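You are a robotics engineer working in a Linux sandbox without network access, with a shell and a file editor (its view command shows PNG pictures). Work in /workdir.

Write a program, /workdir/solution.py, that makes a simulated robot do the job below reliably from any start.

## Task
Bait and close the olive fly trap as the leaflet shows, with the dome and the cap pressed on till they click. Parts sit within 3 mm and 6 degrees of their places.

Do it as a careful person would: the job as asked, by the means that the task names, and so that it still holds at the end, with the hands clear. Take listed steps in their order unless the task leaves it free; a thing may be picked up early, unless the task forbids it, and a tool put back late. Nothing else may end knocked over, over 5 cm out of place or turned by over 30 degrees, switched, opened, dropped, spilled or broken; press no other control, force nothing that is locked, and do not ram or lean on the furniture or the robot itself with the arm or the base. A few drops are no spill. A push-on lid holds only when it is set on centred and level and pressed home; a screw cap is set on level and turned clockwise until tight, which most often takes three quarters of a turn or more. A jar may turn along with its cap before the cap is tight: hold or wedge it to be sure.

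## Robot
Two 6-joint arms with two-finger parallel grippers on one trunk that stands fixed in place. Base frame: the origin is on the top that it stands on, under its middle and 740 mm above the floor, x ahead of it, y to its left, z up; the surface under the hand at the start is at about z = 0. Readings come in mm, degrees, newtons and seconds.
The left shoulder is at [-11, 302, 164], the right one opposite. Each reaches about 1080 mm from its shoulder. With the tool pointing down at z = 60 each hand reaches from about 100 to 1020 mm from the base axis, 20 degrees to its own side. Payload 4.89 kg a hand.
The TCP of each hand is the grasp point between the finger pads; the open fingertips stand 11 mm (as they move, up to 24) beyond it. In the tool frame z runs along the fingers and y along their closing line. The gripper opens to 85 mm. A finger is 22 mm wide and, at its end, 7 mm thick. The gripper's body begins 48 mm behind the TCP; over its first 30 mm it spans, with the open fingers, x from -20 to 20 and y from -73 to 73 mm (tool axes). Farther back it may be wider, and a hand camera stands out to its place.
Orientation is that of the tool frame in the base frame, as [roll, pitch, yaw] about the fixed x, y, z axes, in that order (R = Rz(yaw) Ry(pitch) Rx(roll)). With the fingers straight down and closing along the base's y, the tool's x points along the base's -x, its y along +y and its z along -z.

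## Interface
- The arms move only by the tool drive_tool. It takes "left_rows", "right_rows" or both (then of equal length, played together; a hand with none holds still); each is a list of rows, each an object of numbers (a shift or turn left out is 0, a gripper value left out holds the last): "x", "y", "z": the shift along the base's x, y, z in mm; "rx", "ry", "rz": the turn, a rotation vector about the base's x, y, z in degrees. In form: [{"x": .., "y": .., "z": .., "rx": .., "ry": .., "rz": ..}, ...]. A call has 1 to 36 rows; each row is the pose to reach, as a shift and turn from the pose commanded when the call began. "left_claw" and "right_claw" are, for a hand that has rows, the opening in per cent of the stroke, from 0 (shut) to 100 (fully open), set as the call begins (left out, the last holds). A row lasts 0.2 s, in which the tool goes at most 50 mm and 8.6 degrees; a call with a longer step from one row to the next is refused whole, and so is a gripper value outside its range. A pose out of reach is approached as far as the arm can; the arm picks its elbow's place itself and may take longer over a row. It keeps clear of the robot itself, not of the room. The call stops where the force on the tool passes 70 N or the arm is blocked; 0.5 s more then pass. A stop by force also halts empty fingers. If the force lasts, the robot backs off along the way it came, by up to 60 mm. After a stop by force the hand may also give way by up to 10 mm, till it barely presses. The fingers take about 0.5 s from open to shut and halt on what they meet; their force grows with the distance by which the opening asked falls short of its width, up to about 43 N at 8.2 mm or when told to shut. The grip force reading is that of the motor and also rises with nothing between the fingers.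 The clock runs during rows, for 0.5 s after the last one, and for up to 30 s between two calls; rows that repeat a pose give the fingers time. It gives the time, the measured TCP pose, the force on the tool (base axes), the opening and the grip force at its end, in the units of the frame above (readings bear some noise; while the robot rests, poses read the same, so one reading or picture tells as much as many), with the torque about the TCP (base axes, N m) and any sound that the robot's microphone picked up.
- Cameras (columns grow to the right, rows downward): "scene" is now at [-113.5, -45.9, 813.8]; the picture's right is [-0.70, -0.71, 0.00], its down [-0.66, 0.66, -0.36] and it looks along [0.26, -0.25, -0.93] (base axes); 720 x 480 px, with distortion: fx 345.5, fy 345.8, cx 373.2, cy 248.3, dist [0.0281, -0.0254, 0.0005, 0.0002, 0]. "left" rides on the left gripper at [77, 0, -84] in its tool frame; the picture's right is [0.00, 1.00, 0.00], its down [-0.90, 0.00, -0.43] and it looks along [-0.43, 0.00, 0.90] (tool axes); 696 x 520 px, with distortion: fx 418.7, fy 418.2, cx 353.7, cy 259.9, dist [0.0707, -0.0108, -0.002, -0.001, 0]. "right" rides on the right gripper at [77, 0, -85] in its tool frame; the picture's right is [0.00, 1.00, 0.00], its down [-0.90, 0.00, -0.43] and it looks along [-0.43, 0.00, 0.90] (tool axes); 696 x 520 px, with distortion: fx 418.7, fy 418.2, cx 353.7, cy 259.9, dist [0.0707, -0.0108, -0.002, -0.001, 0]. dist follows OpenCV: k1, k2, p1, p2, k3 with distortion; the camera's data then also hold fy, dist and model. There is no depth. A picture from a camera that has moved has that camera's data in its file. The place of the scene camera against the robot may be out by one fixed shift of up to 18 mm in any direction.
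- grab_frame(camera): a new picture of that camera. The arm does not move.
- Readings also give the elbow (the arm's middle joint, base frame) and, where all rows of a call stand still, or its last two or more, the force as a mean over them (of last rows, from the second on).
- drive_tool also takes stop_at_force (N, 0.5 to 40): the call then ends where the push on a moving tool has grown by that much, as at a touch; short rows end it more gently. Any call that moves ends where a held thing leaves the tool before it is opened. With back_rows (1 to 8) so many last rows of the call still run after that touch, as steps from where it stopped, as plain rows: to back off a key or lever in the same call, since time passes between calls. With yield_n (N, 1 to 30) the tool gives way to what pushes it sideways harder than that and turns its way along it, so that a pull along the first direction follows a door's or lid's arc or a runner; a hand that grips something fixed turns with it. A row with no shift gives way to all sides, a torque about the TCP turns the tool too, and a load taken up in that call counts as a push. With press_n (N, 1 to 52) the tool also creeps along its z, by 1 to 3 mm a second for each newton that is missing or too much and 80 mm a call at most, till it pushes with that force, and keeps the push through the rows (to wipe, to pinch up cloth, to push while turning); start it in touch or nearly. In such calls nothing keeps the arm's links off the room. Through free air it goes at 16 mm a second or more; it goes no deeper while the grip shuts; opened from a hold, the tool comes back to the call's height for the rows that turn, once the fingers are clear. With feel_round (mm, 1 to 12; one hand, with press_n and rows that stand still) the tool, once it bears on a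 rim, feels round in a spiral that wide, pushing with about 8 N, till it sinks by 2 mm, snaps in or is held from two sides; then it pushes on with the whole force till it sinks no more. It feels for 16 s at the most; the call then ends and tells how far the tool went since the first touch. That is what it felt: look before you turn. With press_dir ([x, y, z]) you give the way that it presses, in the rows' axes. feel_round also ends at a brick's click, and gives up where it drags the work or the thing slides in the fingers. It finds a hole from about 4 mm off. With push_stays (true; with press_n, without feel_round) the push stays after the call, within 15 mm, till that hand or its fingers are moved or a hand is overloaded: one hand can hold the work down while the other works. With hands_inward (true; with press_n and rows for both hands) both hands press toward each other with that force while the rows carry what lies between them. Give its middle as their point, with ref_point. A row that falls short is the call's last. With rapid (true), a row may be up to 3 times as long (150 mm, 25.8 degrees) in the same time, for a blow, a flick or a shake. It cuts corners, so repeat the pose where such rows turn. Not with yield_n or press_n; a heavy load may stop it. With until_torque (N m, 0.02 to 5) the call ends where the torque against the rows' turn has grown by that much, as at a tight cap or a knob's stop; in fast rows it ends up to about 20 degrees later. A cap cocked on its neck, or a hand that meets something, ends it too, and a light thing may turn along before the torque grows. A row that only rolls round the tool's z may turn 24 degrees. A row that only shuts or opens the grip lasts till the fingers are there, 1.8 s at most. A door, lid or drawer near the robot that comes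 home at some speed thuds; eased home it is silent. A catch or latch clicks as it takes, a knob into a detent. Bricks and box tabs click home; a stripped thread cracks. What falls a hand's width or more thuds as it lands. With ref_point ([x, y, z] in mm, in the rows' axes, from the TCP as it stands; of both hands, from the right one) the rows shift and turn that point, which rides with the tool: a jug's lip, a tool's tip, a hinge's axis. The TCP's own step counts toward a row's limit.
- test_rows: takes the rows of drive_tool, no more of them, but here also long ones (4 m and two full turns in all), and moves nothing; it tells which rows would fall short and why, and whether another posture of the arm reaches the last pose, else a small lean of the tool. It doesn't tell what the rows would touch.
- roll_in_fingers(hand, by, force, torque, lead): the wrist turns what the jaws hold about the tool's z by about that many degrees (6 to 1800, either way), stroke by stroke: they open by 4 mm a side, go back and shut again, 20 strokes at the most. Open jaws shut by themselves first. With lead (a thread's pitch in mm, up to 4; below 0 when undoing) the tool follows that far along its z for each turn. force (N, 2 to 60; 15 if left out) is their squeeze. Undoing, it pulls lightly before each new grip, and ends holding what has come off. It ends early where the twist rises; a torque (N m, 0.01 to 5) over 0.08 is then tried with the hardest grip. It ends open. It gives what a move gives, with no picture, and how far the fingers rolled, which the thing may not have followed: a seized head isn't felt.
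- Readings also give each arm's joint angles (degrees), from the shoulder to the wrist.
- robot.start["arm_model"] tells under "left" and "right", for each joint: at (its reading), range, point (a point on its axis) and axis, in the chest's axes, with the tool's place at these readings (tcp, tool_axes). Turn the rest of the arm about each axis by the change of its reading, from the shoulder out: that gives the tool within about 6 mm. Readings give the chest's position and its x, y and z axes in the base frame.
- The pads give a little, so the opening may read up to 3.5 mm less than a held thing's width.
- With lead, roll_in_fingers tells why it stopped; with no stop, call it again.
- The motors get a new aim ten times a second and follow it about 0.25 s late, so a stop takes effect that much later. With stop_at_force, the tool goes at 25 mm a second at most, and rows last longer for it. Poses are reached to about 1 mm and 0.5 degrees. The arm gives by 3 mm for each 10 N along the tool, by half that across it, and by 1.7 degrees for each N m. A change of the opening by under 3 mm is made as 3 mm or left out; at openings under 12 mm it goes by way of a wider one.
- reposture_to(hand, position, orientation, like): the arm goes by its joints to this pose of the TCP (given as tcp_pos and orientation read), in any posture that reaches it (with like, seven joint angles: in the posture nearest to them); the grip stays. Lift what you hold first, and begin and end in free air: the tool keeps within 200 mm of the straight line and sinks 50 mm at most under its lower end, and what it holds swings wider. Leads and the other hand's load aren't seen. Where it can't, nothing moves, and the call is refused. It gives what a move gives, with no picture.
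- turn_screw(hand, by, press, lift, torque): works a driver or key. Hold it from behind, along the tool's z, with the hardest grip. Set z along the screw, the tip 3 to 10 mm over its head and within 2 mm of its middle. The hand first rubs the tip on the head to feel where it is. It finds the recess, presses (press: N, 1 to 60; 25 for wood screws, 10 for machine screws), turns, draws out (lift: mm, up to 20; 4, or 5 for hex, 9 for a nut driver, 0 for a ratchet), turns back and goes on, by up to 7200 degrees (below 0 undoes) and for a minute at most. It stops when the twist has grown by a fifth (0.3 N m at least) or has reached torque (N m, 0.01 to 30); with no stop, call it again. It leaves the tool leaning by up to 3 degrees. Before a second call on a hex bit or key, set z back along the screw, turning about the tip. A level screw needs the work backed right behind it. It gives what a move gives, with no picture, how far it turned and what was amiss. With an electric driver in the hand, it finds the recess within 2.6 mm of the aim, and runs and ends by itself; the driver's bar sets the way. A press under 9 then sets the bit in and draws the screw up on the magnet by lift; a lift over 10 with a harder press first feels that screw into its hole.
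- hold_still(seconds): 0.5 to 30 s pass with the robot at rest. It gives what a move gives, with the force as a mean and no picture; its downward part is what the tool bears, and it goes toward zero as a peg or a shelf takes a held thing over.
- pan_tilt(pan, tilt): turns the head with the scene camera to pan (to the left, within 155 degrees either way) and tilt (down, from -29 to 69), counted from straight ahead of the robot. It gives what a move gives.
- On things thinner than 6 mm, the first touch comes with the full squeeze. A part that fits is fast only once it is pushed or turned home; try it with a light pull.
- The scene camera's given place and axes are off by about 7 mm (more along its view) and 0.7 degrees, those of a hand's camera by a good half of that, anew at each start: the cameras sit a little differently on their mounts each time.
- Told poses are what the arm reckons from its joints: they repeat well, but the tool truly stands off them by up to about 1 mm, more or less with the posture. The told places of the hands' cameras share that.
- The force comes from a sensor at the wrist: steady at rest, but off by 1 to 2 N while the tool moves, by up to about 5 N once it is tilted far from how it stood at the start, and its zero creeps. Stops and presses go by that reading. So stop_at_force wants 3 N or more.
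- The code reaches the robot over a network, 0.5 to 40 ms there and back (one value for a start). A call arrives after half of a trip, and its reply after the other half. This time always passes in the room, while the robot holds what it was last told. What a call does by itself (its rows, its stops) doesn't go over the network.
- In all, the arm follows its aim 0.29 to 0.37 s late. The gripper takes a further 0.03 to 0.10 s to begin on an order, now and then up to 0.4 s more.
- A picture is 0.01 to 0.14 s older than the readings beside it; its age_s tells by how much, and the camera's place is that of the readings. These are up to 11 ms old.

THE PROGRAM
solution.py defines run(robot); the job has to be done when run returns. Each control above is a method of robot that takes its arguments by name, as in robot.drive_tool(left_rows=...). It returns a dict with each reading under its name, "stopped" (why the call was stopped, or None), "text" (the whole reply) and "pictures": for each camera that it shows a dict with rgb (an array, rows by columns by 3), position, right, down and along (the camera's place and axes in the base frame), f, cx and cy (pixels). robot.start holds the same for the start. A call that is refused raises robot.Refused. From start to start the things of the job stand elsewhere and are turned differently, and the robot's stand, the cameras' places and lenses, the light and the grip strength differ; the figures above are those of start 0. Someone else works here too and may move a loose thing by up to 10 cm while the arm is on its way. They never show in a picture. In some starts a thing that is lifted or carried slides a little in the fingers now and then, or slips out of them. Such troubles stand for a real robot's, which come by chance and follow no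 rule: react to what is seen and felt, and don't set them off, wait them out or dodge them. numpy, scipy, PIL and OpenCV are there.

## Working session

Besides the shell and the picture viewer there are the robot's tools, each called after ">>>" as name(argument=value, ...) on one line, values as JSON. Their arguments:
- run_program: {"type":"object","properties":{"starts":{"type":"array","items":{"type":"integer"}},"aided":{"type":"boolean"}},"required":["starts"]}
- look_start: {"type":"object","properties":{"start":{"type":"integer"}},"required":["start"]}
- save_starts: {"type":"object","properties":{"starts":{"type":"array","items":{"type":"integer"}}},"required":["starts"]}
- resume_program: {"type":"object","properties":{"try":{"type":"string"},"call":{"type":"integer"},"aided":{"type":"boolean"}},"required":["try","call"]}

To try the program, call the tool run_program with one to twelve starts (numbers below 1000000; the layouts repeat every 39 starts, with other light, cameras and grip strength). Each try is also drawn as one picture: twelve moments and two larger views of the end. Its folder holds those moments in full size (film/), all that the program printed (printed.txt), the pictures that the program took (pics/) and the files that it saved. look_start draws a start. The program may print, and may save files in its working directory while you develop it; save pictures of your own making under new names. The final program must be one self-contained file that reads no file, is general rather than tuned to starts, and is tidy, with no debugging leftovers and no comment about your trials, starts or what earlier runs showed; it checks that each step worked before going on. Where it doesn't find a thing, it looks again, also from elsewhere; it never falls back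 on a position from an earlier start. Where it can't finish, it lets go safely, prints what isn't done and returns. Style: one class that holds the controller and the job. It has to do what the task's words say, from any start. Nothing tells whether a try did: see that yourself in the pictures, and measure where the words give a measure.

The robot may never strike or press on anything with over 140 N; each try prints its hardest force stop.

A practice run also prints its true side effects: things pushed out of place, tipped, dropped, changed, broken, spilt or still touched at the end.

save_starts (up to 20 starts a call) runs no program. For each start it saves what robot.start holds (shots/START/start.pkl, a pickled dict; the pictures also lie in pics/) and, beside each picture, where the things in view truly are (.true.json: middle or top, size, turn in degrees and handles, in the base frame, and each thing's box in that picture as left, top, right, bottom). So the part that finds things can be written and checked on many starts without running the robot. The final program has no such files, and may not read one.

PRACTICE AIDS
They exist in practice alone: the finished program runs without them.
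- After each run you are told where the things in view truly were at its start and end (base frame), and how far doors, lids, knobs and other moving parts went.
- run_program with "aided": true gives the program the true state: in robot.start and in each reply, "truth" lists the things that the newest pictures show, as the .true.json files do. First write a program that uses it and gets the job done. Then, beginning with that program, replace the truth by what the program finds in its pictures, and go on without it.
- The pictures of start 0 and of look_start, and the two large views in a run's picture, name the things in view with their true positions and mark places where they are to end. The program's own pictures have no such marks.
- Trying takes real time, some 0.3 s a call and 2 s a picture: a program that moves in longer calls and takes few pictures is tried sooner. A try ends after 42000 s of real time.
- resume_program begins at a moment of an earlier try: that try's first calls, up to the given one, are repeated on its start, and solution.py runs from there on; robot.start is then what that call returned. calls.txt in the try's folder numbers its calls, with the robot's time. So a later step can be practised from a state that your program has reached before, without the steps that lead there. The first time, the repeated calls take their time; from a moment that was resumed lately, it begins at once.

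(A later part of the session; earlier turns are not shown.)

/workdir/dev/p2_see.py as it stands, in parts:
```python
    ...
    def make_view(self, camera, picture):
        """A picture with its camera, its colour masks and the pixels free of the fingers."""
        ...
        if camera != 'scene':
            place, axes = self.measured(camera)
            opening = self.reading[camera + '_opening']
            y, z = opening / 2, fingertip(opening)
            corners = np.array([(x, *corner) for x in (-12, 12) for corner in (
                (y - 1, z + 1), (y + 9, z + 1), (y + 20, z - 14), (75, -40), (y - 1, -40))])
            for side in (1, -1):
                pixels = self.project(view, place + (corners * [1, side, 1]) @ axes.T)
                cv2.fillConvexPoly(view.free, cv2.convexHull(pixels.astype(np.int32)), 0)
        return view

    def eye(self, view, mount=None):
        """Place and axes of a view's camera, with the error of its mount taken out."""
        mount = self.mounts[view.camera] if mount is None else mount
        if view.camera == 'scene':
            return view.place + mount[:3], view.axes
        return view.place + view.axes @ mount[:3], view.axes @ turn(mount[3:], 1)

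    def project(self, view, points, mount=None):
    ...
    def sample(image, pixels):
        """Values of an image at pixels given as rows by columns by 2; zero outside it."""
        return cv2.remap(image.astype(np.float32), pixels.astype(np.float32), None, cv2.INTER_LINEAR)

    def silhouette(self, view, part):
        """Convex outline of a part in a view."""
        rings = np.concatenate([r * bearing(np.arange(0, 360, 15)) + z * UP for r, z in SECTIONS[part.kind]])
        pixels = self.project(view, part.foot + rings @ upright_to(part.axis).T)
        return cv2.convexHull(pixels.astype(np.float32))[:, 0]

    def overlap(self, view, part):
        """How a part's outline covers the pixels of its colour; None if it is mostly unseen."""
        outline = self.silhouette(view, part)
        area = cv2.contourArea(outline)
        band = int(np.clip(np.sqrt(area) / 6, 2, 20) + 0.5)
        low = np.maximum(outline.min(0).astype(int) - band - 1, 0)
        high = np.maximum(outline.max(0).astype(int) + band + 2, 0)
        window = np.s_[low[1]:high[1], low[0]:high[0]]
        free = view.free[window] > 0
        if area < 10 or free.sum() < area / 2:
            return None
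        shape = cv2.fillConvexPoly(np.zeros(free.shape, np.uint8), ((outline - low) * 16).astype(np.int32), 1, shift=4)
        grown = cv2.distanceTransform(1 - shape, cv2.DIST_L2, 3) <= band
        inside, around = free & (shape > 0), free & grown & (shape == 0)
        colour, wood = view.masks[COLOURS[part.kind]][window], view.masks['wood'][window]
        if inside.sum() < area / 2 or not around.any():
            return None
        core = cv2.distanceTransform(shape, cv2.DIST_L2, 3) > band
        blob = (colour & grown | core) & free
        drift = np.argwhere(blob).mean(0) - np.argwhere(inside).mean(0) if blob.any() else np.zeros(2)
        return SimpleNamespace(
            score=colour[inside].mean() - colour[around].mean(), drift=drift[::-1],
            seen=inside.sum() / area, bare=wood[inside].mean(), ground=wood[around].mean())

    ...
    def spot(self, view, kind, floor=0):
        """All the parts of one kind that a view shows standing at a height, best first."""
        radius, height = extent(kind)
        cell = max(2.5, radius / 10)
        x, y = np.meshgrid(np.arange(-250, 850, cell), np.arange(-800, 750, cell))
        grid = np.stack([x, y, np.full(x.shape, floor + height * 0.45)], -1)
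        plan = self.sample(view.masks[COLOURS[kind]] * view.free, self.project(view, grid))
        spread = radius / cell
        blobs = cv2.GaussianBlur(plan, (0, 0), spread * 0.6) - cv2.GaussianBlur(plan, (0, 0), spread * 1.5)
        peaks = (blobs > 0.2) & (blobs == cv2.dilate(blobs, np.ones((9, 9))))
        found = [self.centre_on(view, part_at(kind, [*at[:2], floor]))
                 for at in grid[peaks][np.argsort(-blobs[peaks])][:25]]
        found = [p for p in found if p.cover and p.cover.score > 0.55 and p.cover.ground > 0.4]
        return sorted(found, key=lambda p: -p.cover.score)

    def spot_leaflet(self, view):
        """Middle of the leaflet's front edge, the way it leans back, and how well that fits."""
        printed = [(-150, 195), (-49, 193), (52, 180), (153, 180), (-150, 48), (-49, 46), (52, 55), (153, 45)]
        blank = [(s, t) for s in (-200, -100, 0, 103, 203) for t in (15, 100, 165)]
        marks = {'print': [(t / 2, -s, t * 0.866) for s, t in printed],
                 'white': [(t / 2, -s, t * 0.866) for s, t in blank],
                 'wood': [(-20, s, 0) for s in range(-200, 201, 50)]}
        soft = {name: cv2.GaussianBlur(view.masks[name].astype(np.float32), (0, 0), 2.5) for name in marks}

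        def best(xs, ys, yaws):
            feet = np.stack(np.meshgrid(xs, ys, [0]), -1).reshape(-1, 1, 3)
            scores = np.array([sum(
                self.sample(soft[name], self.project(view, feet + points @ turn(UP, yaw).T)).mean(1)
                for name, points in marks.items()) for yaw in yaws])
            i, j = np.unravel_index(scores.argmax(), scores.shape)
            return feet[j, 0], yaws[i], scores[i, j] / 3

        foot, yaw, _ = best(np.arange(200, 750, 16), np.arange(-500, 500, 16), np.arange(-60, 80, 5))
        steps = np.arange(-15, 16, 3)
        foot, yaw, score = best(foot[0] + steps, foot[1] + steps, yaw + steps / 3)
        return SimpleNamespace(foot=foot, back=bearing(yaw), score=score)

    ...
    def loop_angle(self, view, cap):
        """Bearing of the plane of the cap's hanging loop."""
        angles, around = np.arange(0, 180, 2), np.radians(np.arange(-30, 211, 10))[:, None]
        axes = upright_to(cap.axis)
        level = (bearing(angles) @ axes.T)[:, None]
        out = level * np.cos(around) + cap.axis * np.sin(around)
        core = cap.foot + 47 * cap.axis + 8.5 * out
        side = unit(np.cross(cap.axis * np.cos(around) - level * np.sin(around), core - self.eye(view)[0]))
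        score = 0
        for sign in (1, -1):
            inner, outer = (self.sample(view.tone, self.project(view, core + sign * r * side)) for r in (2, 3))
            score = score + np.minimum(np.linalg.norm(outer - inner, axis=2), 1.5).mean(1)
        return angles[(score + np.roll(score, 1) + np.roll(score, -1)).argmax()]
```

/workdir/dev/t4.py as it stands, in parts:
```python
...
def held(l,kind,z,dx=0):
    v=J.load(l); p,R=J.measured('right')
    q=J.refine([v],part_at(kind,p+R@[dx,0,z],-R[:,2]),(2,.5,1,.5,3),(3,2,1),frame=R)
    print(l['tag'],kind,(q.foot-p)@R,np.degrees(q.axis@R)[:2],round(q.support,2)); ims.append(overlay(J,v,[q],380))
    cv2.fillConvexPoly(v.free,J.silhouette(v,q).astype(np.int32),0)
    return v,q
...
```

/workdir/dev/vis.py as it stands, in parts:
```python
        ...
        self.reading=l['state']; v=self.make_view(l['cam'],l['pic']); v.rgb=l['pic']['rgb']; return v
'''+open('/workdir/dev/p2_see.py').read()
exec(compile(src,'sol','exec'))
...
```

```bash
cd /workdir; cat > dev/p0_head.py <<'E'
"""Bait and close the olive fly trap.

Tablets go into the bowl's cups, the dome is snapped on, basket and lure go into its neck and
the cap is snapped on. Lengths are in mm, angles in degrees and forces in N.

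Every part is a turned shape, so its pose is a foot (the middle of its underside) and an axis.
A grip is such a pose in the tool's frame. A tool pose is x, y, z, two leans and a yaw; with no
lean the fingers point straight down and the hand's camera stands on the side opposite the yaw.
"""
from functools import lru_cache
from types import SimpleNamespace

import cv2
import numpy as np
from scipy.optimize import least_squares
from scipy.spatial.transform import Rotation

UP = np.array([0.0, 0.0, 1.0])
RAISED = np.array([0.0, 0.0, 1.0, 0.0, 0.0, 0.0])
DOWN = np.diag([-1.0, 1.0, -1.0])
YAWS = np.arange(0, 360, 15)

# The robot: shoulders, the side to which each arm is offset, and balls that cover fixed parts.
SHOULDERS = {'left': np.array([60.0, 420.0, 164.0]), 'right': np.array([60.0, -420.0, 164.0])}
OFFSET_SIDE = {'left': -1, 'right': 1}
OTHER = {'left': 'right', 'right': 'left'}
FIXED_BALLS = np.array(
    [(0, 0, 15, 64), (0, 0, 65, 45), (42, 0, 96, 32), (-35, 0, 96, 32)]
    + [((107 - z) / 8, 0, z, 32) for z in range(110, 860, 45)]
    + [(60, y, z, r) for y in (420, -420) for z, r in ((15, 80), (90, 66), (164, 72))], float)
# Rest poses, as bearing and distance from the shoulder, and height.
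RESTS = {'left': [(-45, 430, 620)],
         'right': [(b, 460, 450) for b in (15, -25, -65, -105, -145)] + [(b, 460, 600) for b in (35, 55)]}

# Half sections (radius, height), running outward along the underside and back over the top.
SECTIONS = {
    'bowl': [(26.7, 0), (61, 0), (64.7, 8), (66.3, 34), (62.5, 34), (62, 42), (61.2, 42.8),
             (58.8, 43), (57.5, 4), (29, 4), (18.2, 42), (15.1, 42)],
    'cup': [(13.6, 0), (13.6, 7.8), (12, 7.8), (10.6, 6.6), (10.6, 0)],
    'tablet': [(0, 0), (9, 0), (10, 1), (10, 21), (9, 22), (0, 22)],
    'dome': [(64, 0), (66.6, 0), (66.8, 11.6), (63.5, 31), (61.2, 46.2), (48.5, 63.7), (22, 73),
             (22, 82), (26.6, 82), (26.6, 85.3), (22, 85.3), (22, 93.3), (20.4, 95.3), (16, 95),
             (15.9, 71.3)],
    'basket': [(0, 0), (12.8, 0), (14.6, 1.5), (14.6, 30), (21, 30), (21, 38), (12.2, 38),
               (12.2, 4), (0, 4)],
    'lure': [(0, 0), (8.4, 0), (10, 1.5), (10, 42.5), (8.4, 44), (0, 44)],
    'cap': [(22, 0), (26.3, 0), (26.1, 30), (24.1, 34.7), (0, 39), (0, 30), (22, 30)],
}
CUP_RING = 44
LOOP_HEIGHT, LOOP_RADIUS, LOOP_WIRE = 46.5, 10.25, 2.6
COLOURS = {'bowl': 'yellow', 'tablet': 'white', 'dome': 'white', 'basket': 'green',
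           'lure': 'red', 'cap': 'green'}
STEPS = ('tablet', 'tablet', 'tablet', 'dome', 'basket', 'lure', 'cap')
# Width of each part where it is gripped, and height of the fingertips over its foot.
GRIPS = {'tablet': (20, 10), 'dome': (44, 86), 'basket': (42, 31), 'lure': (20, 36), 'cap': (52, 12)}
# Height of each part's foot when it is home, and of the rim that it has to pass.
SEATS = {'bowl': (0, 0), 'tablet': (4, 12), 'dome': (34, 43), 'basket': (99, 129),
         'lure': (103, 137), 'cap': (118, 129)}
SNAPS = ('dome', 'cap')


class Setback(Exception):
    """A step did not work out."""


def turn(axis, degrees):
    """Rotation matrix about an axis."""
    return Rotation.from_rotvec(np.multiply(axis, degrees), degrees=True).as_matrix()


def unit(vector):
    return vector / (np.linalg.norm(vector, axis=-1, keepdims=True) + 1e-9)


def bearing(degrees):
    """Level unit vector, or one for each angle."""
    angle = np.radians(degrees)
    return np.stack([np.cos(angle), np.sin(angle), 0 * angle], -1)


def direction(vector):
    """Angle of a vector seen from above."""
    return np.degrees(np.arctan2(vector[..., 1], vector[..., 0]))


def apart(a, b):
    """Level distance between places."""
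    return np.linalg.norm(np.asarray(a)[..., :2] - np.asarray(b)[..., :2], axis=-1)


def wrap(degrees):
    return (degrees + 180) % 360 - 180


def slant(axis):
    """Smallest turn, as a rotation vector, that takes the vertical to the axis."""
    return unit(np.cross(UP, axis) + [1e-7, 0, 0]) * np.degrees(np.arccos(np.clip(axis[2], -1, 1)))


def upright_to(axis):
    return turn(slant(axis), 1)


def tool_axes(pose):
    """The tool's axes at a pose, or at each of several."""
    return turn(UP, pose[..., 5:]) @ turn(pose[..., 3:] * [1, 1, 0], 1) @ DOWN


def tool_pose(place, axes):
    tipped = slant(-axes[:, 2])
    yaw = direction(-turn(tipped, -1) @ axes[:, 0])
    return np.r_[place, (turn(UP, -yaw) @ tipped)[:2], yaw]


def fingertip(opening):
    """How far the fingertips stand beyond the TCP."""
    return np.sqrt(56.8 ** 2 - (opening / 2 - 5.5) ** 2) - 32.1


def part_at(kind, foot, axis=UP):
    return SimpleNamespace(kind=kind, foot=np.array(foot, float), axis=np.array(axis, float))


def extent(kind):
    """Radius and height."""
    return np.max(SECTIONS[kind], axis=0)


def middle(part):
    return part.foot + part.axis * extent(part.kind)[1] / 2


def surface(part, step):
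    """Points round each corner of a part's section, some degrees apart."""
    rings = [r * bearing(np.arange(0, 360, step)) + z * UP for r, z in SECTIONS[part.kind]]
    return part.foot + np.concatenate(rings) @ upright_to(part.axis).T


@lru_cache(None)
def distance_map(kind):
    """Distance from a part's hull, by height (from 100 under its foot) and radius."""
    section = SECTIONS[kind] + [(0, 0)] + [(LOOP_RADIUS + LOOP_WIRE, 58), (0, 60)] * (kind == 'cap')
    hull = cv2.convexHull(np.int32(section + [(0, extent(kind)[1])]) + [0, 100])
    return cv2.distanceTransform(cv2.fillConvexPoly(np.ones((320, 200), np.uint8), hull, 0), cv2.DIST_L2, 5)


def distance_from(part, points):
    height = (points - part.foot) @ part.axis
    radius = np.sqrt(np.maximum(((points - part.foot) ** 2).sum(-1) - height ** 2, 0))
    return distance_map(part.kind)[np.clip(height + 100.5, 0, 319).astype(int), np.clip(radius + 0.5, 0, 199).astype(int)]


def grip_on(kind, lean=0):
    """The grip on a standing part. Tablets sit off centre, so that the fingers clear the bowl's wall."""
    width, height = GRIPS[kind]
    axis = (turn([0, 1, 0], lean) @ DOWN).T @ UP
    pad = np.array([-3 * (kind == 'tablet'), 0, fingertip(width) - 5])
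    return part_at(kind, pad - axis * (height + 5 + 4 * abs(np.sin(np.radians(lean)))), axis)


def standing(grip, foot, yaws):
    """Tool poses, one for each yaw, at which a gripped part stands upright at a place."""
    poses = np.zeros((len(yaws), 6))
    poses[:, 3:5], poses[:, 5] = -slant(DOWN @ grip.axis)[:2], yaws
    poses[:, :3] = foot - tool_axes(poses) @ grip.foot
    return poses


E
cat > dev/p1_move.py <<'E'
class TrapJob:
    """Finds the parts, plans the arms' ways and builds the trap, with one hand at work at a time."""

    def __init__(self, robot):
        self.robot = robot
        self.reading = robot.start
        self.aims = {hand: tool_pose(*self.measured(hand)) for hand in SHOULDERS}
        self.hand = 'right'
        self.mounts = {camera: np.zeros(6) for camera in ('left', 'right', 'scene')}
        self.wood = dict.fromkeys(self.mounts, (0.24, 0.41))
        self.calibrated = set()
        self.overview = None
        self.leaflet = None
        self.loose = []
        self.bowl = None
        self.cups = None
        self.filled = []
        self.done = []
        self.held = None

    # ------------------------------------------------------------------ room

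    @staticmethod
    def heading(hand, poses):
        """Bearing of the arm's plane, and the wrist's place."""
        wrist = poses[..., :3] - 242 * tool_axes(poses)[..., 2]
        offset = np.degrees(np.arcsin(134 / np.maximum(apart(wrist, SHOULDERS[hand]), 134)))
        return direction(wrist - SHOULDERS[hand]) - OFFSET_SIDE[hand] * offset, wrist

    def arm_balls(self, hand, poses):
        """Balls that cover an arm at each pose, and how far the pose lies within its reach."""
        shoulder = SHOULDERS[hand]
        heading, wrist = self.heading(hand, poses)
        ahead, aside = bearing(heading), OFFSET_SIDE[hand] * bearing(heading + 90)
        knuckle = wrist - 100 * unit(np.cross(tool_axes(poses)[..., 2], bearing(heading + 90)))
        end = knuckle - 134 * aside
        length = np.linalg.norm(end - shoulder, axis=1)
        rise = (np.arctan2(end[:, 2] - shoulder[2], ((end - shoulder) * ahead).sum(1))
                + np.arccos(np.clip((425 ** 2 - 392 ** 2 + length ** 2) / (2 * 425 * length), -1, 1)))[:, None]
        elbow = shoulder + 425 * (ahead * np.cos(rise) + UP * np.sin(rise))
        balls = [(shoulder + aside * d, 78) for d in (75, 150)]
        balls += [(shoulder + 138 * aside + (elbow - shoulder) * t, 56) for t in np.linspace(0.2, 1, 6)]
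        balls += [(elbow + (end - elbow) * t, 48) for t in np.linspace(0, 0.85, 6)]
        balls += [(centre, 56) for centre in (end, knuckle, wrist)]
        reach = np.min([800 - length, np.linalg.norm(end - shoulder - 20 * UP, axis=1) - 148,
                        3 * (172 - abs(wrap(poses[:, 5] - heading))), 3 * (168 - abs(heading))], 0)
        return np.stack([np.c_[centre, np.full(len(poses), r)] for centre, r in balls], 1), reach

    @staticmethod
    def hand_balls(poses, opening, grip=None):
        """Balls that cover a hand, its camera and what it holds at each pose."""
        y, z = opening / 2, fingertip(opening)
        finger = [(x, y + out, z - back, r) for x in (-5, 5) for out, back, r in ((4, 5, 6), (7, 20, 9))]
        finger += [(0, y + 12, z - 40, 17), (0, 35 + 0.4 * y, -62, 22)]
        balls = np.r_[finger, np.multiply(finger, [1, -1, 1, 1]),
                      [(0, 0, -88, 40), (0, 0, -140, 42), (0, 0, -190, 42), (45, 0, -120, 25), (77, 0, -100, 26)]]
        if grip:
            skin = surface(grip, 30 if grip.kind == 'dome' else 60)
            balls = np.r_[balls, np.c_[skin, np.zeros(len(skin))]]
        centres = poses[:, None, :3] + np.einsum('nij,mj->nmi', tool_axes(poses), balls[:, :3])
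        return np.concatenate([centres, np.broadcast_to(balls[:, 3:], (len(poses), len(balls), 1))], 2)

    @staticmethod
    def between(some, others):
        """Least gap, for each pose, between two sets of balls."""
        a, b = some[..., :, None, :], others[..., None, :, :]
        return (np.sqrt(sum((a[..., i] - b[..., i]) ** 2 for i in range(3))) - a[..., 3] - b[..., 3]).min((-1, -2))

    def whole_arm(self, hand, poses):
        return np.concatenate([self.arm_balls(hand, poses)[0], self.hand_balls(poses, 85)], 1)

    def from_things(self, balls, things):
        """Least gap, for each pose, to some parts, the leaflet and the row of things beside it."""
        points = balls[..., :3]
        gaps = [np.full(points.shape[:-1], 200.0)] + [distance_from(thing, points) for thing in things]
        if self.leaflet:
            back, left, up = np.moveaxis((points - self.leaflet.foot) @ turn(UP, self.leaflet.yaw), -1, 0)
            gaps.append(np.max([0.5 * up - 0.866 * back, abs(left) - 215, up - 270], 0))
            gaps.append(np.max([-30 - back, left + 250, up - 115], 0))
        return (np.min(gaps, 0) - balls[..., 3]).min(-1)

    def room(self, hand, poses, opening, grip=None, things=None, alone=False):
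        """For each pose, the hand's gap to the things, and the margin that the robot leaves it."""
        things = self.loose + self.trap() if things is None else things
        arm, reach = self.arm_balls(hand, poses)
        tool = self.hand_balls(poses, opening, grip)
        margins = [reach, self.between(tool, arm[:, :8]), self.from_things(arm, self.loose + self.trap()),
                   self.between(np.concatenate([tool, arm[:, 8:]], 1), FIXED_BALLS),
                   4 * np.where(tool[..., 3] > 0, tool[..., 2] - tool[..., 3], 99).min(1)]
        if not alone:
            idle = self.whole_arm(OTHER[hand], self.aims[OTHER[hand]][None])
            margins.append(self.between(np.concatenate([tool, arm], 1), idle))
        return self.from_things(tool, things), np.min(margins, 0)

    def merit(self, hand, poses, opening, target=None, rise=80, **options):
        """How well a hand can go straight down to each pose at a target; below zero it cannot."""
        spared = self.trap() if target is self.bowl else [target]
        things = [thing for thing in self.loose + self.trap() if not any(
            other and other.kind == thing.kind and apart(other.foot, thing.foot) < 1 for other in spared)]
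        column = np.concatenate([poses + RAISED * rise * share for share in (0, 0.3, 0.6, 1)])
        gap, margin = (v.reshape(4, -1).min(0) for v in self.room(hand, column, opening, things=things, **options))
        facing = np.cos(np.radians(poses[:, 5] - self.leaflet.yaw))
        worth = np.minimum(gap, 20) + 0.4 * np.minimum(margin, 30) + 2 * (1 + facing)
        return np.where((gap > 0) & (margin > 0), worth, np.minimum(gap, margin) - 1)

    def ranked(self, poses, opening, target=None, **options):
        """The poses that the working hand can go down to, the best and nearest first."""
        merit = self.merit(self.hand, poses, opening, target, **options)
        turns = abs(self.unwound(poses)[:, 5] - self.unwound(self.aims[self.hand])[5])
        return poses[[i for i in np.argsort(0.03 * turns - merit) if merit[i] > 0]]

    def unwound(self, poses):
        """The poses with their yaws counted the way that the working wrist can turn."""
        poses, heading = np.array(poses, float), self.heading(self.hand, poses)[0]
        poses[..., 5] = heading + wrap(poses[..., 5] - heading)
        return poses

    def line(self, start, goal, step=40, curved=False):
        """Poses one row apart, on a straight line or on a curve round the shoulder."""
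        start, goal = self.unwound(start), self.unwound(goal)
        shoulder = SHOULDERS[self.hand]
        (near, far), (first, last) = (f(np.array([start[:3], goal[:3]]) - shoulder) for f in (
            lambda v: apart(v, 0 * v), direction))
        length = np.linalg.norm(np.r_[goal[:3] - start[:3], curved * max(near, far) * np.radians(last - first)])
        count = int(max(length / step, np.linalg.norm(goal[3:] - start[3:]) / 7.5)) + 1
        share = np.arange(1, count + 1)[:, None] / count
        poses = start + (goal - start) * share
        if curved:
            poses[:, :2] = (shoulder + (near + (far - near) * share) * bearing(first + (last - first) * share[:, 0]))[:, :2]
        return poses

    def route(self, goal, opening):
        """Poses that lead up, across at the lowest clear height, and down to a goal; None if there is no way."""
        start = self.aims[self.hand]
        under = -self.hand_balls(np.array([goal]) * (1 - RAISED), opening, self.held)[0, :, 2].min()
        lowest = min(start[2], goal[2])
        if apart(start, goal) > 40:
            lowest = max(lowest, under + (60 if self.held else 110))
        for height in np.arange(lowest, max(lowest, 480) + 1, 25):
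            first, last = (pose + RAISED * max(height - pose[2], 0) for pose in (start, goal))
            for curved in (False, True):
                gap, margin = self.room(self.hand, np.r_[[first], self.line(first, last, 15, curved)], opening, self.held)
                if gap.min() > (18 if apart(start, goal) > 40 else 4) and margin.min() > min(margin[0] - 1, 0):
                    return np.r_[self.line(start, first), self.line(first, last, curved=curved), self.line(last, goal)]
        return None

    # ------------------------------------------------------------------ moving

    def measured(self, hand):
        """Place and axes of a tool as last read."""
        return (np.array(self.reading[hand + '_tcp_pos'], float),
                Rotation.from_euler('xyz', self.reading[hand + '_orientation'], degrees=True).as_matrix())

    def read(self, name):
        return self.reading[f'{self.hand}_{name}']

    def rows(self, poses):
        """Poses as shifts and turns from the working hand's present aim."""
        aim = self.unwound(self.aims[self.hand])
        turns = Rotation.from_matrix(tool_axes(poses) @ tool_axes(aim).T).as_rotvec(degrees=True)
        long_way = abs(self.unwound(poses)[:, 5] - aim[5] - turns[:, 2]) > 180
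        turns[long_way] -= 360 * unit(turns[long_way])
        rows = np.c_[poses[:, :3] - aim[:3], turns].tolist()
        return {self.hand + '_rows': [dict(zip(('x', 'y', 'z', 'rx', 'ry', 'rz'), row)) for row in rows]}

    def in_reach(self, poses):
        sparse = poses[np.unique(np.linspace(0, len(poses) - 1, 30).round().astype(int))]
        return 'fall short' not in self.robot.test_rows(**self.rows(sparse))['text']

    def drive(self, poses, opening=None, loaded=False, **options):
        """Run the working hand through poses; tells whether it got to the last one."""
        if opening is not None:
            options[self.hand + '_claw'] = float(np.clip(opening / 0.85, 0, 100))
        for i in range(0, len(poses), 20):
            aim = poses[i:i + 20][-1]
            self.reading = self.robot.drive_tool(**self.rows(poses[i:i + 20]), **options)
            pose = tool_pose(*self.measured(self.hand))
            miss = self.unwound(pose) - self.unwound(aim)
            arrived = not self.reading['stopped'] and (loaded or np.linalg.norm(miss[:3]) < 5)
            self.aims[self.hand] = aim + miss * 0.4 * (not loaded) if arrived else pose
            if self.held and self.read('opening') < GRIPS[self.held.kind][0] - 5.5:
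                kind, self.held = self.held.kind, None
                raise Setback(f'the {kind} slipped out of the fingers')
            if not arrived:
                return False
        return True

    def move(self, goal, step=40, opening=None):
        """Go straight to a pose and settle there."""
        if not self.drive(np.r_[self.line(self.aims[self.hand], goal, step), [goal]], opening):
            raise Setback(f"the arm was stopped: {self.reading['stopped']}")

    def rise(self, height):
        self.move(self.aims[self.hand] + RAISED * height, 20)

    def set_fingers(self, opening):
        self.drive(np.array([self.aims[self.hand]] * 4), opening, loaded=True)

    def travel(self, goals, opening=None, depth=0):
        """Go to the first goal that has a clear way, and from which the hand can sink some more."""
        for goal in goals[:8]:
            way = self.route(goal, max(self.read('opening'), opening or 0))
            if way is not None and self.in_reach(np.r_[way, self.line(goal, goal - RAISED * depth)]):
                if not self.drive(np.r_[way, [goal] * 2], opening):
                    raise Setback(f"the arm was stopped: {self.reading['stopped']}")
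                return goal
        raise Setback('there is no clear way for the arm')

    def rests(self, hand):
        return np.array([[*(SHOULDERS[hand] + reach * bearing(angle))[:2], height, 0, 0, angle - 17 * OFFSET_SIDE[hand]]
                         for angle, reach, height in RESTS[hand]])

    def use(self, hand, poses):
        """Put a hand to work, and rest the other one clear of the poses that the work needs."""
        self.hand = idle = OTHER[hand]
        work = self.whole_arm(hand, np.concatenate([poses + RAISED * h for h in (0, 80, 160)])).reshape(-1, 4)
        rests = self.rests(idle)
        way = np.linalg.norm(rests[:, :3] - self.aims[idle][:3], axis=1)
        worth = np.minimum(self.between(self.whole_arm(idle, rests), work), 70) - 0.01 * way
        try:
            for i in np.argsort(-worth):
                if way[i] < 5:
                    break
                if self.route(rests[i], 85) is not None:
                    self.travel(rests[i:i + 1])
                    break
        finally:
            self.hand = hand

E
python3 - <<'E'
import re
s=open('/workdir/dev/p2_see.py').read()
s=s.replace('''        rings = np.concatenate([r * bearing(np.arange(0, 360, 15)) + z * UP for r, z in SECTIONS[part.kind]])
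        pixels = self.project(view, part.foot + rings @ upright_to(part.axis).T)
        return cv2.convexHull(pixels.astype(np.float32))[:, 0]
''','''        return cv2.convexHull(self.project(view, surface(part, 15)).astype(np.float32))[:, 0]
''')
s=s.replace('''                cv2.fillConvexPoly(view.free, cv2.convexHull(pixels.astype(np.int32)), 0)
        return view
''','''                cv2.fillConvexPoly(view.free, cv2.convexHull(pixels.astype(np.int32)), 0)
        view.open = view.free.copy()
        if self.held and camera == self.hand:
            cv2.fillConvexPoly(view.open, self.silhouette(view, self.in_hand()).astype(np.int32), 0)
        return view

    def look(self, camera=None):
        camera = camera or self.hand
        return self.make_view(camera, self.robot.grab_frame(camera=camera)['pictures'][camera])
''')
s=s.replace("free = view.free[window] > 0","free = view.open[window] > 0").replace("view.masks[COLOURS[kind]] * view.free","view.masks[COLOURS[kind]] * view.open")
s=s.replace("SimpleNamespace(foot=foot, back=bearing(yaw), score=score)","SimpleNamespace(foot=foot.astype(float), yaw=yaw, score=score)")
s=s.replace("core = cap.foot + 47 * cap.axis + 8.5 * out","core = cap.foot + LOOP_HEIGHT * cap.axis + LOOP_RADIUS * out")
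s=s.replace('''            inner, outer = (self.sample(view.tone, self.project(view, core + sign * r * side)) for r in (2, 3))
''','''            inner, outer = (self.sample(view.tone, self.project(view, core + sign * (LOOP_WIRE + r) * side))
                            for r in (-0.4, 0.4))
''')
open('/workdir/dev/p2_see.py','w').write(s+'\n')
E
```

```text
(no output)
```

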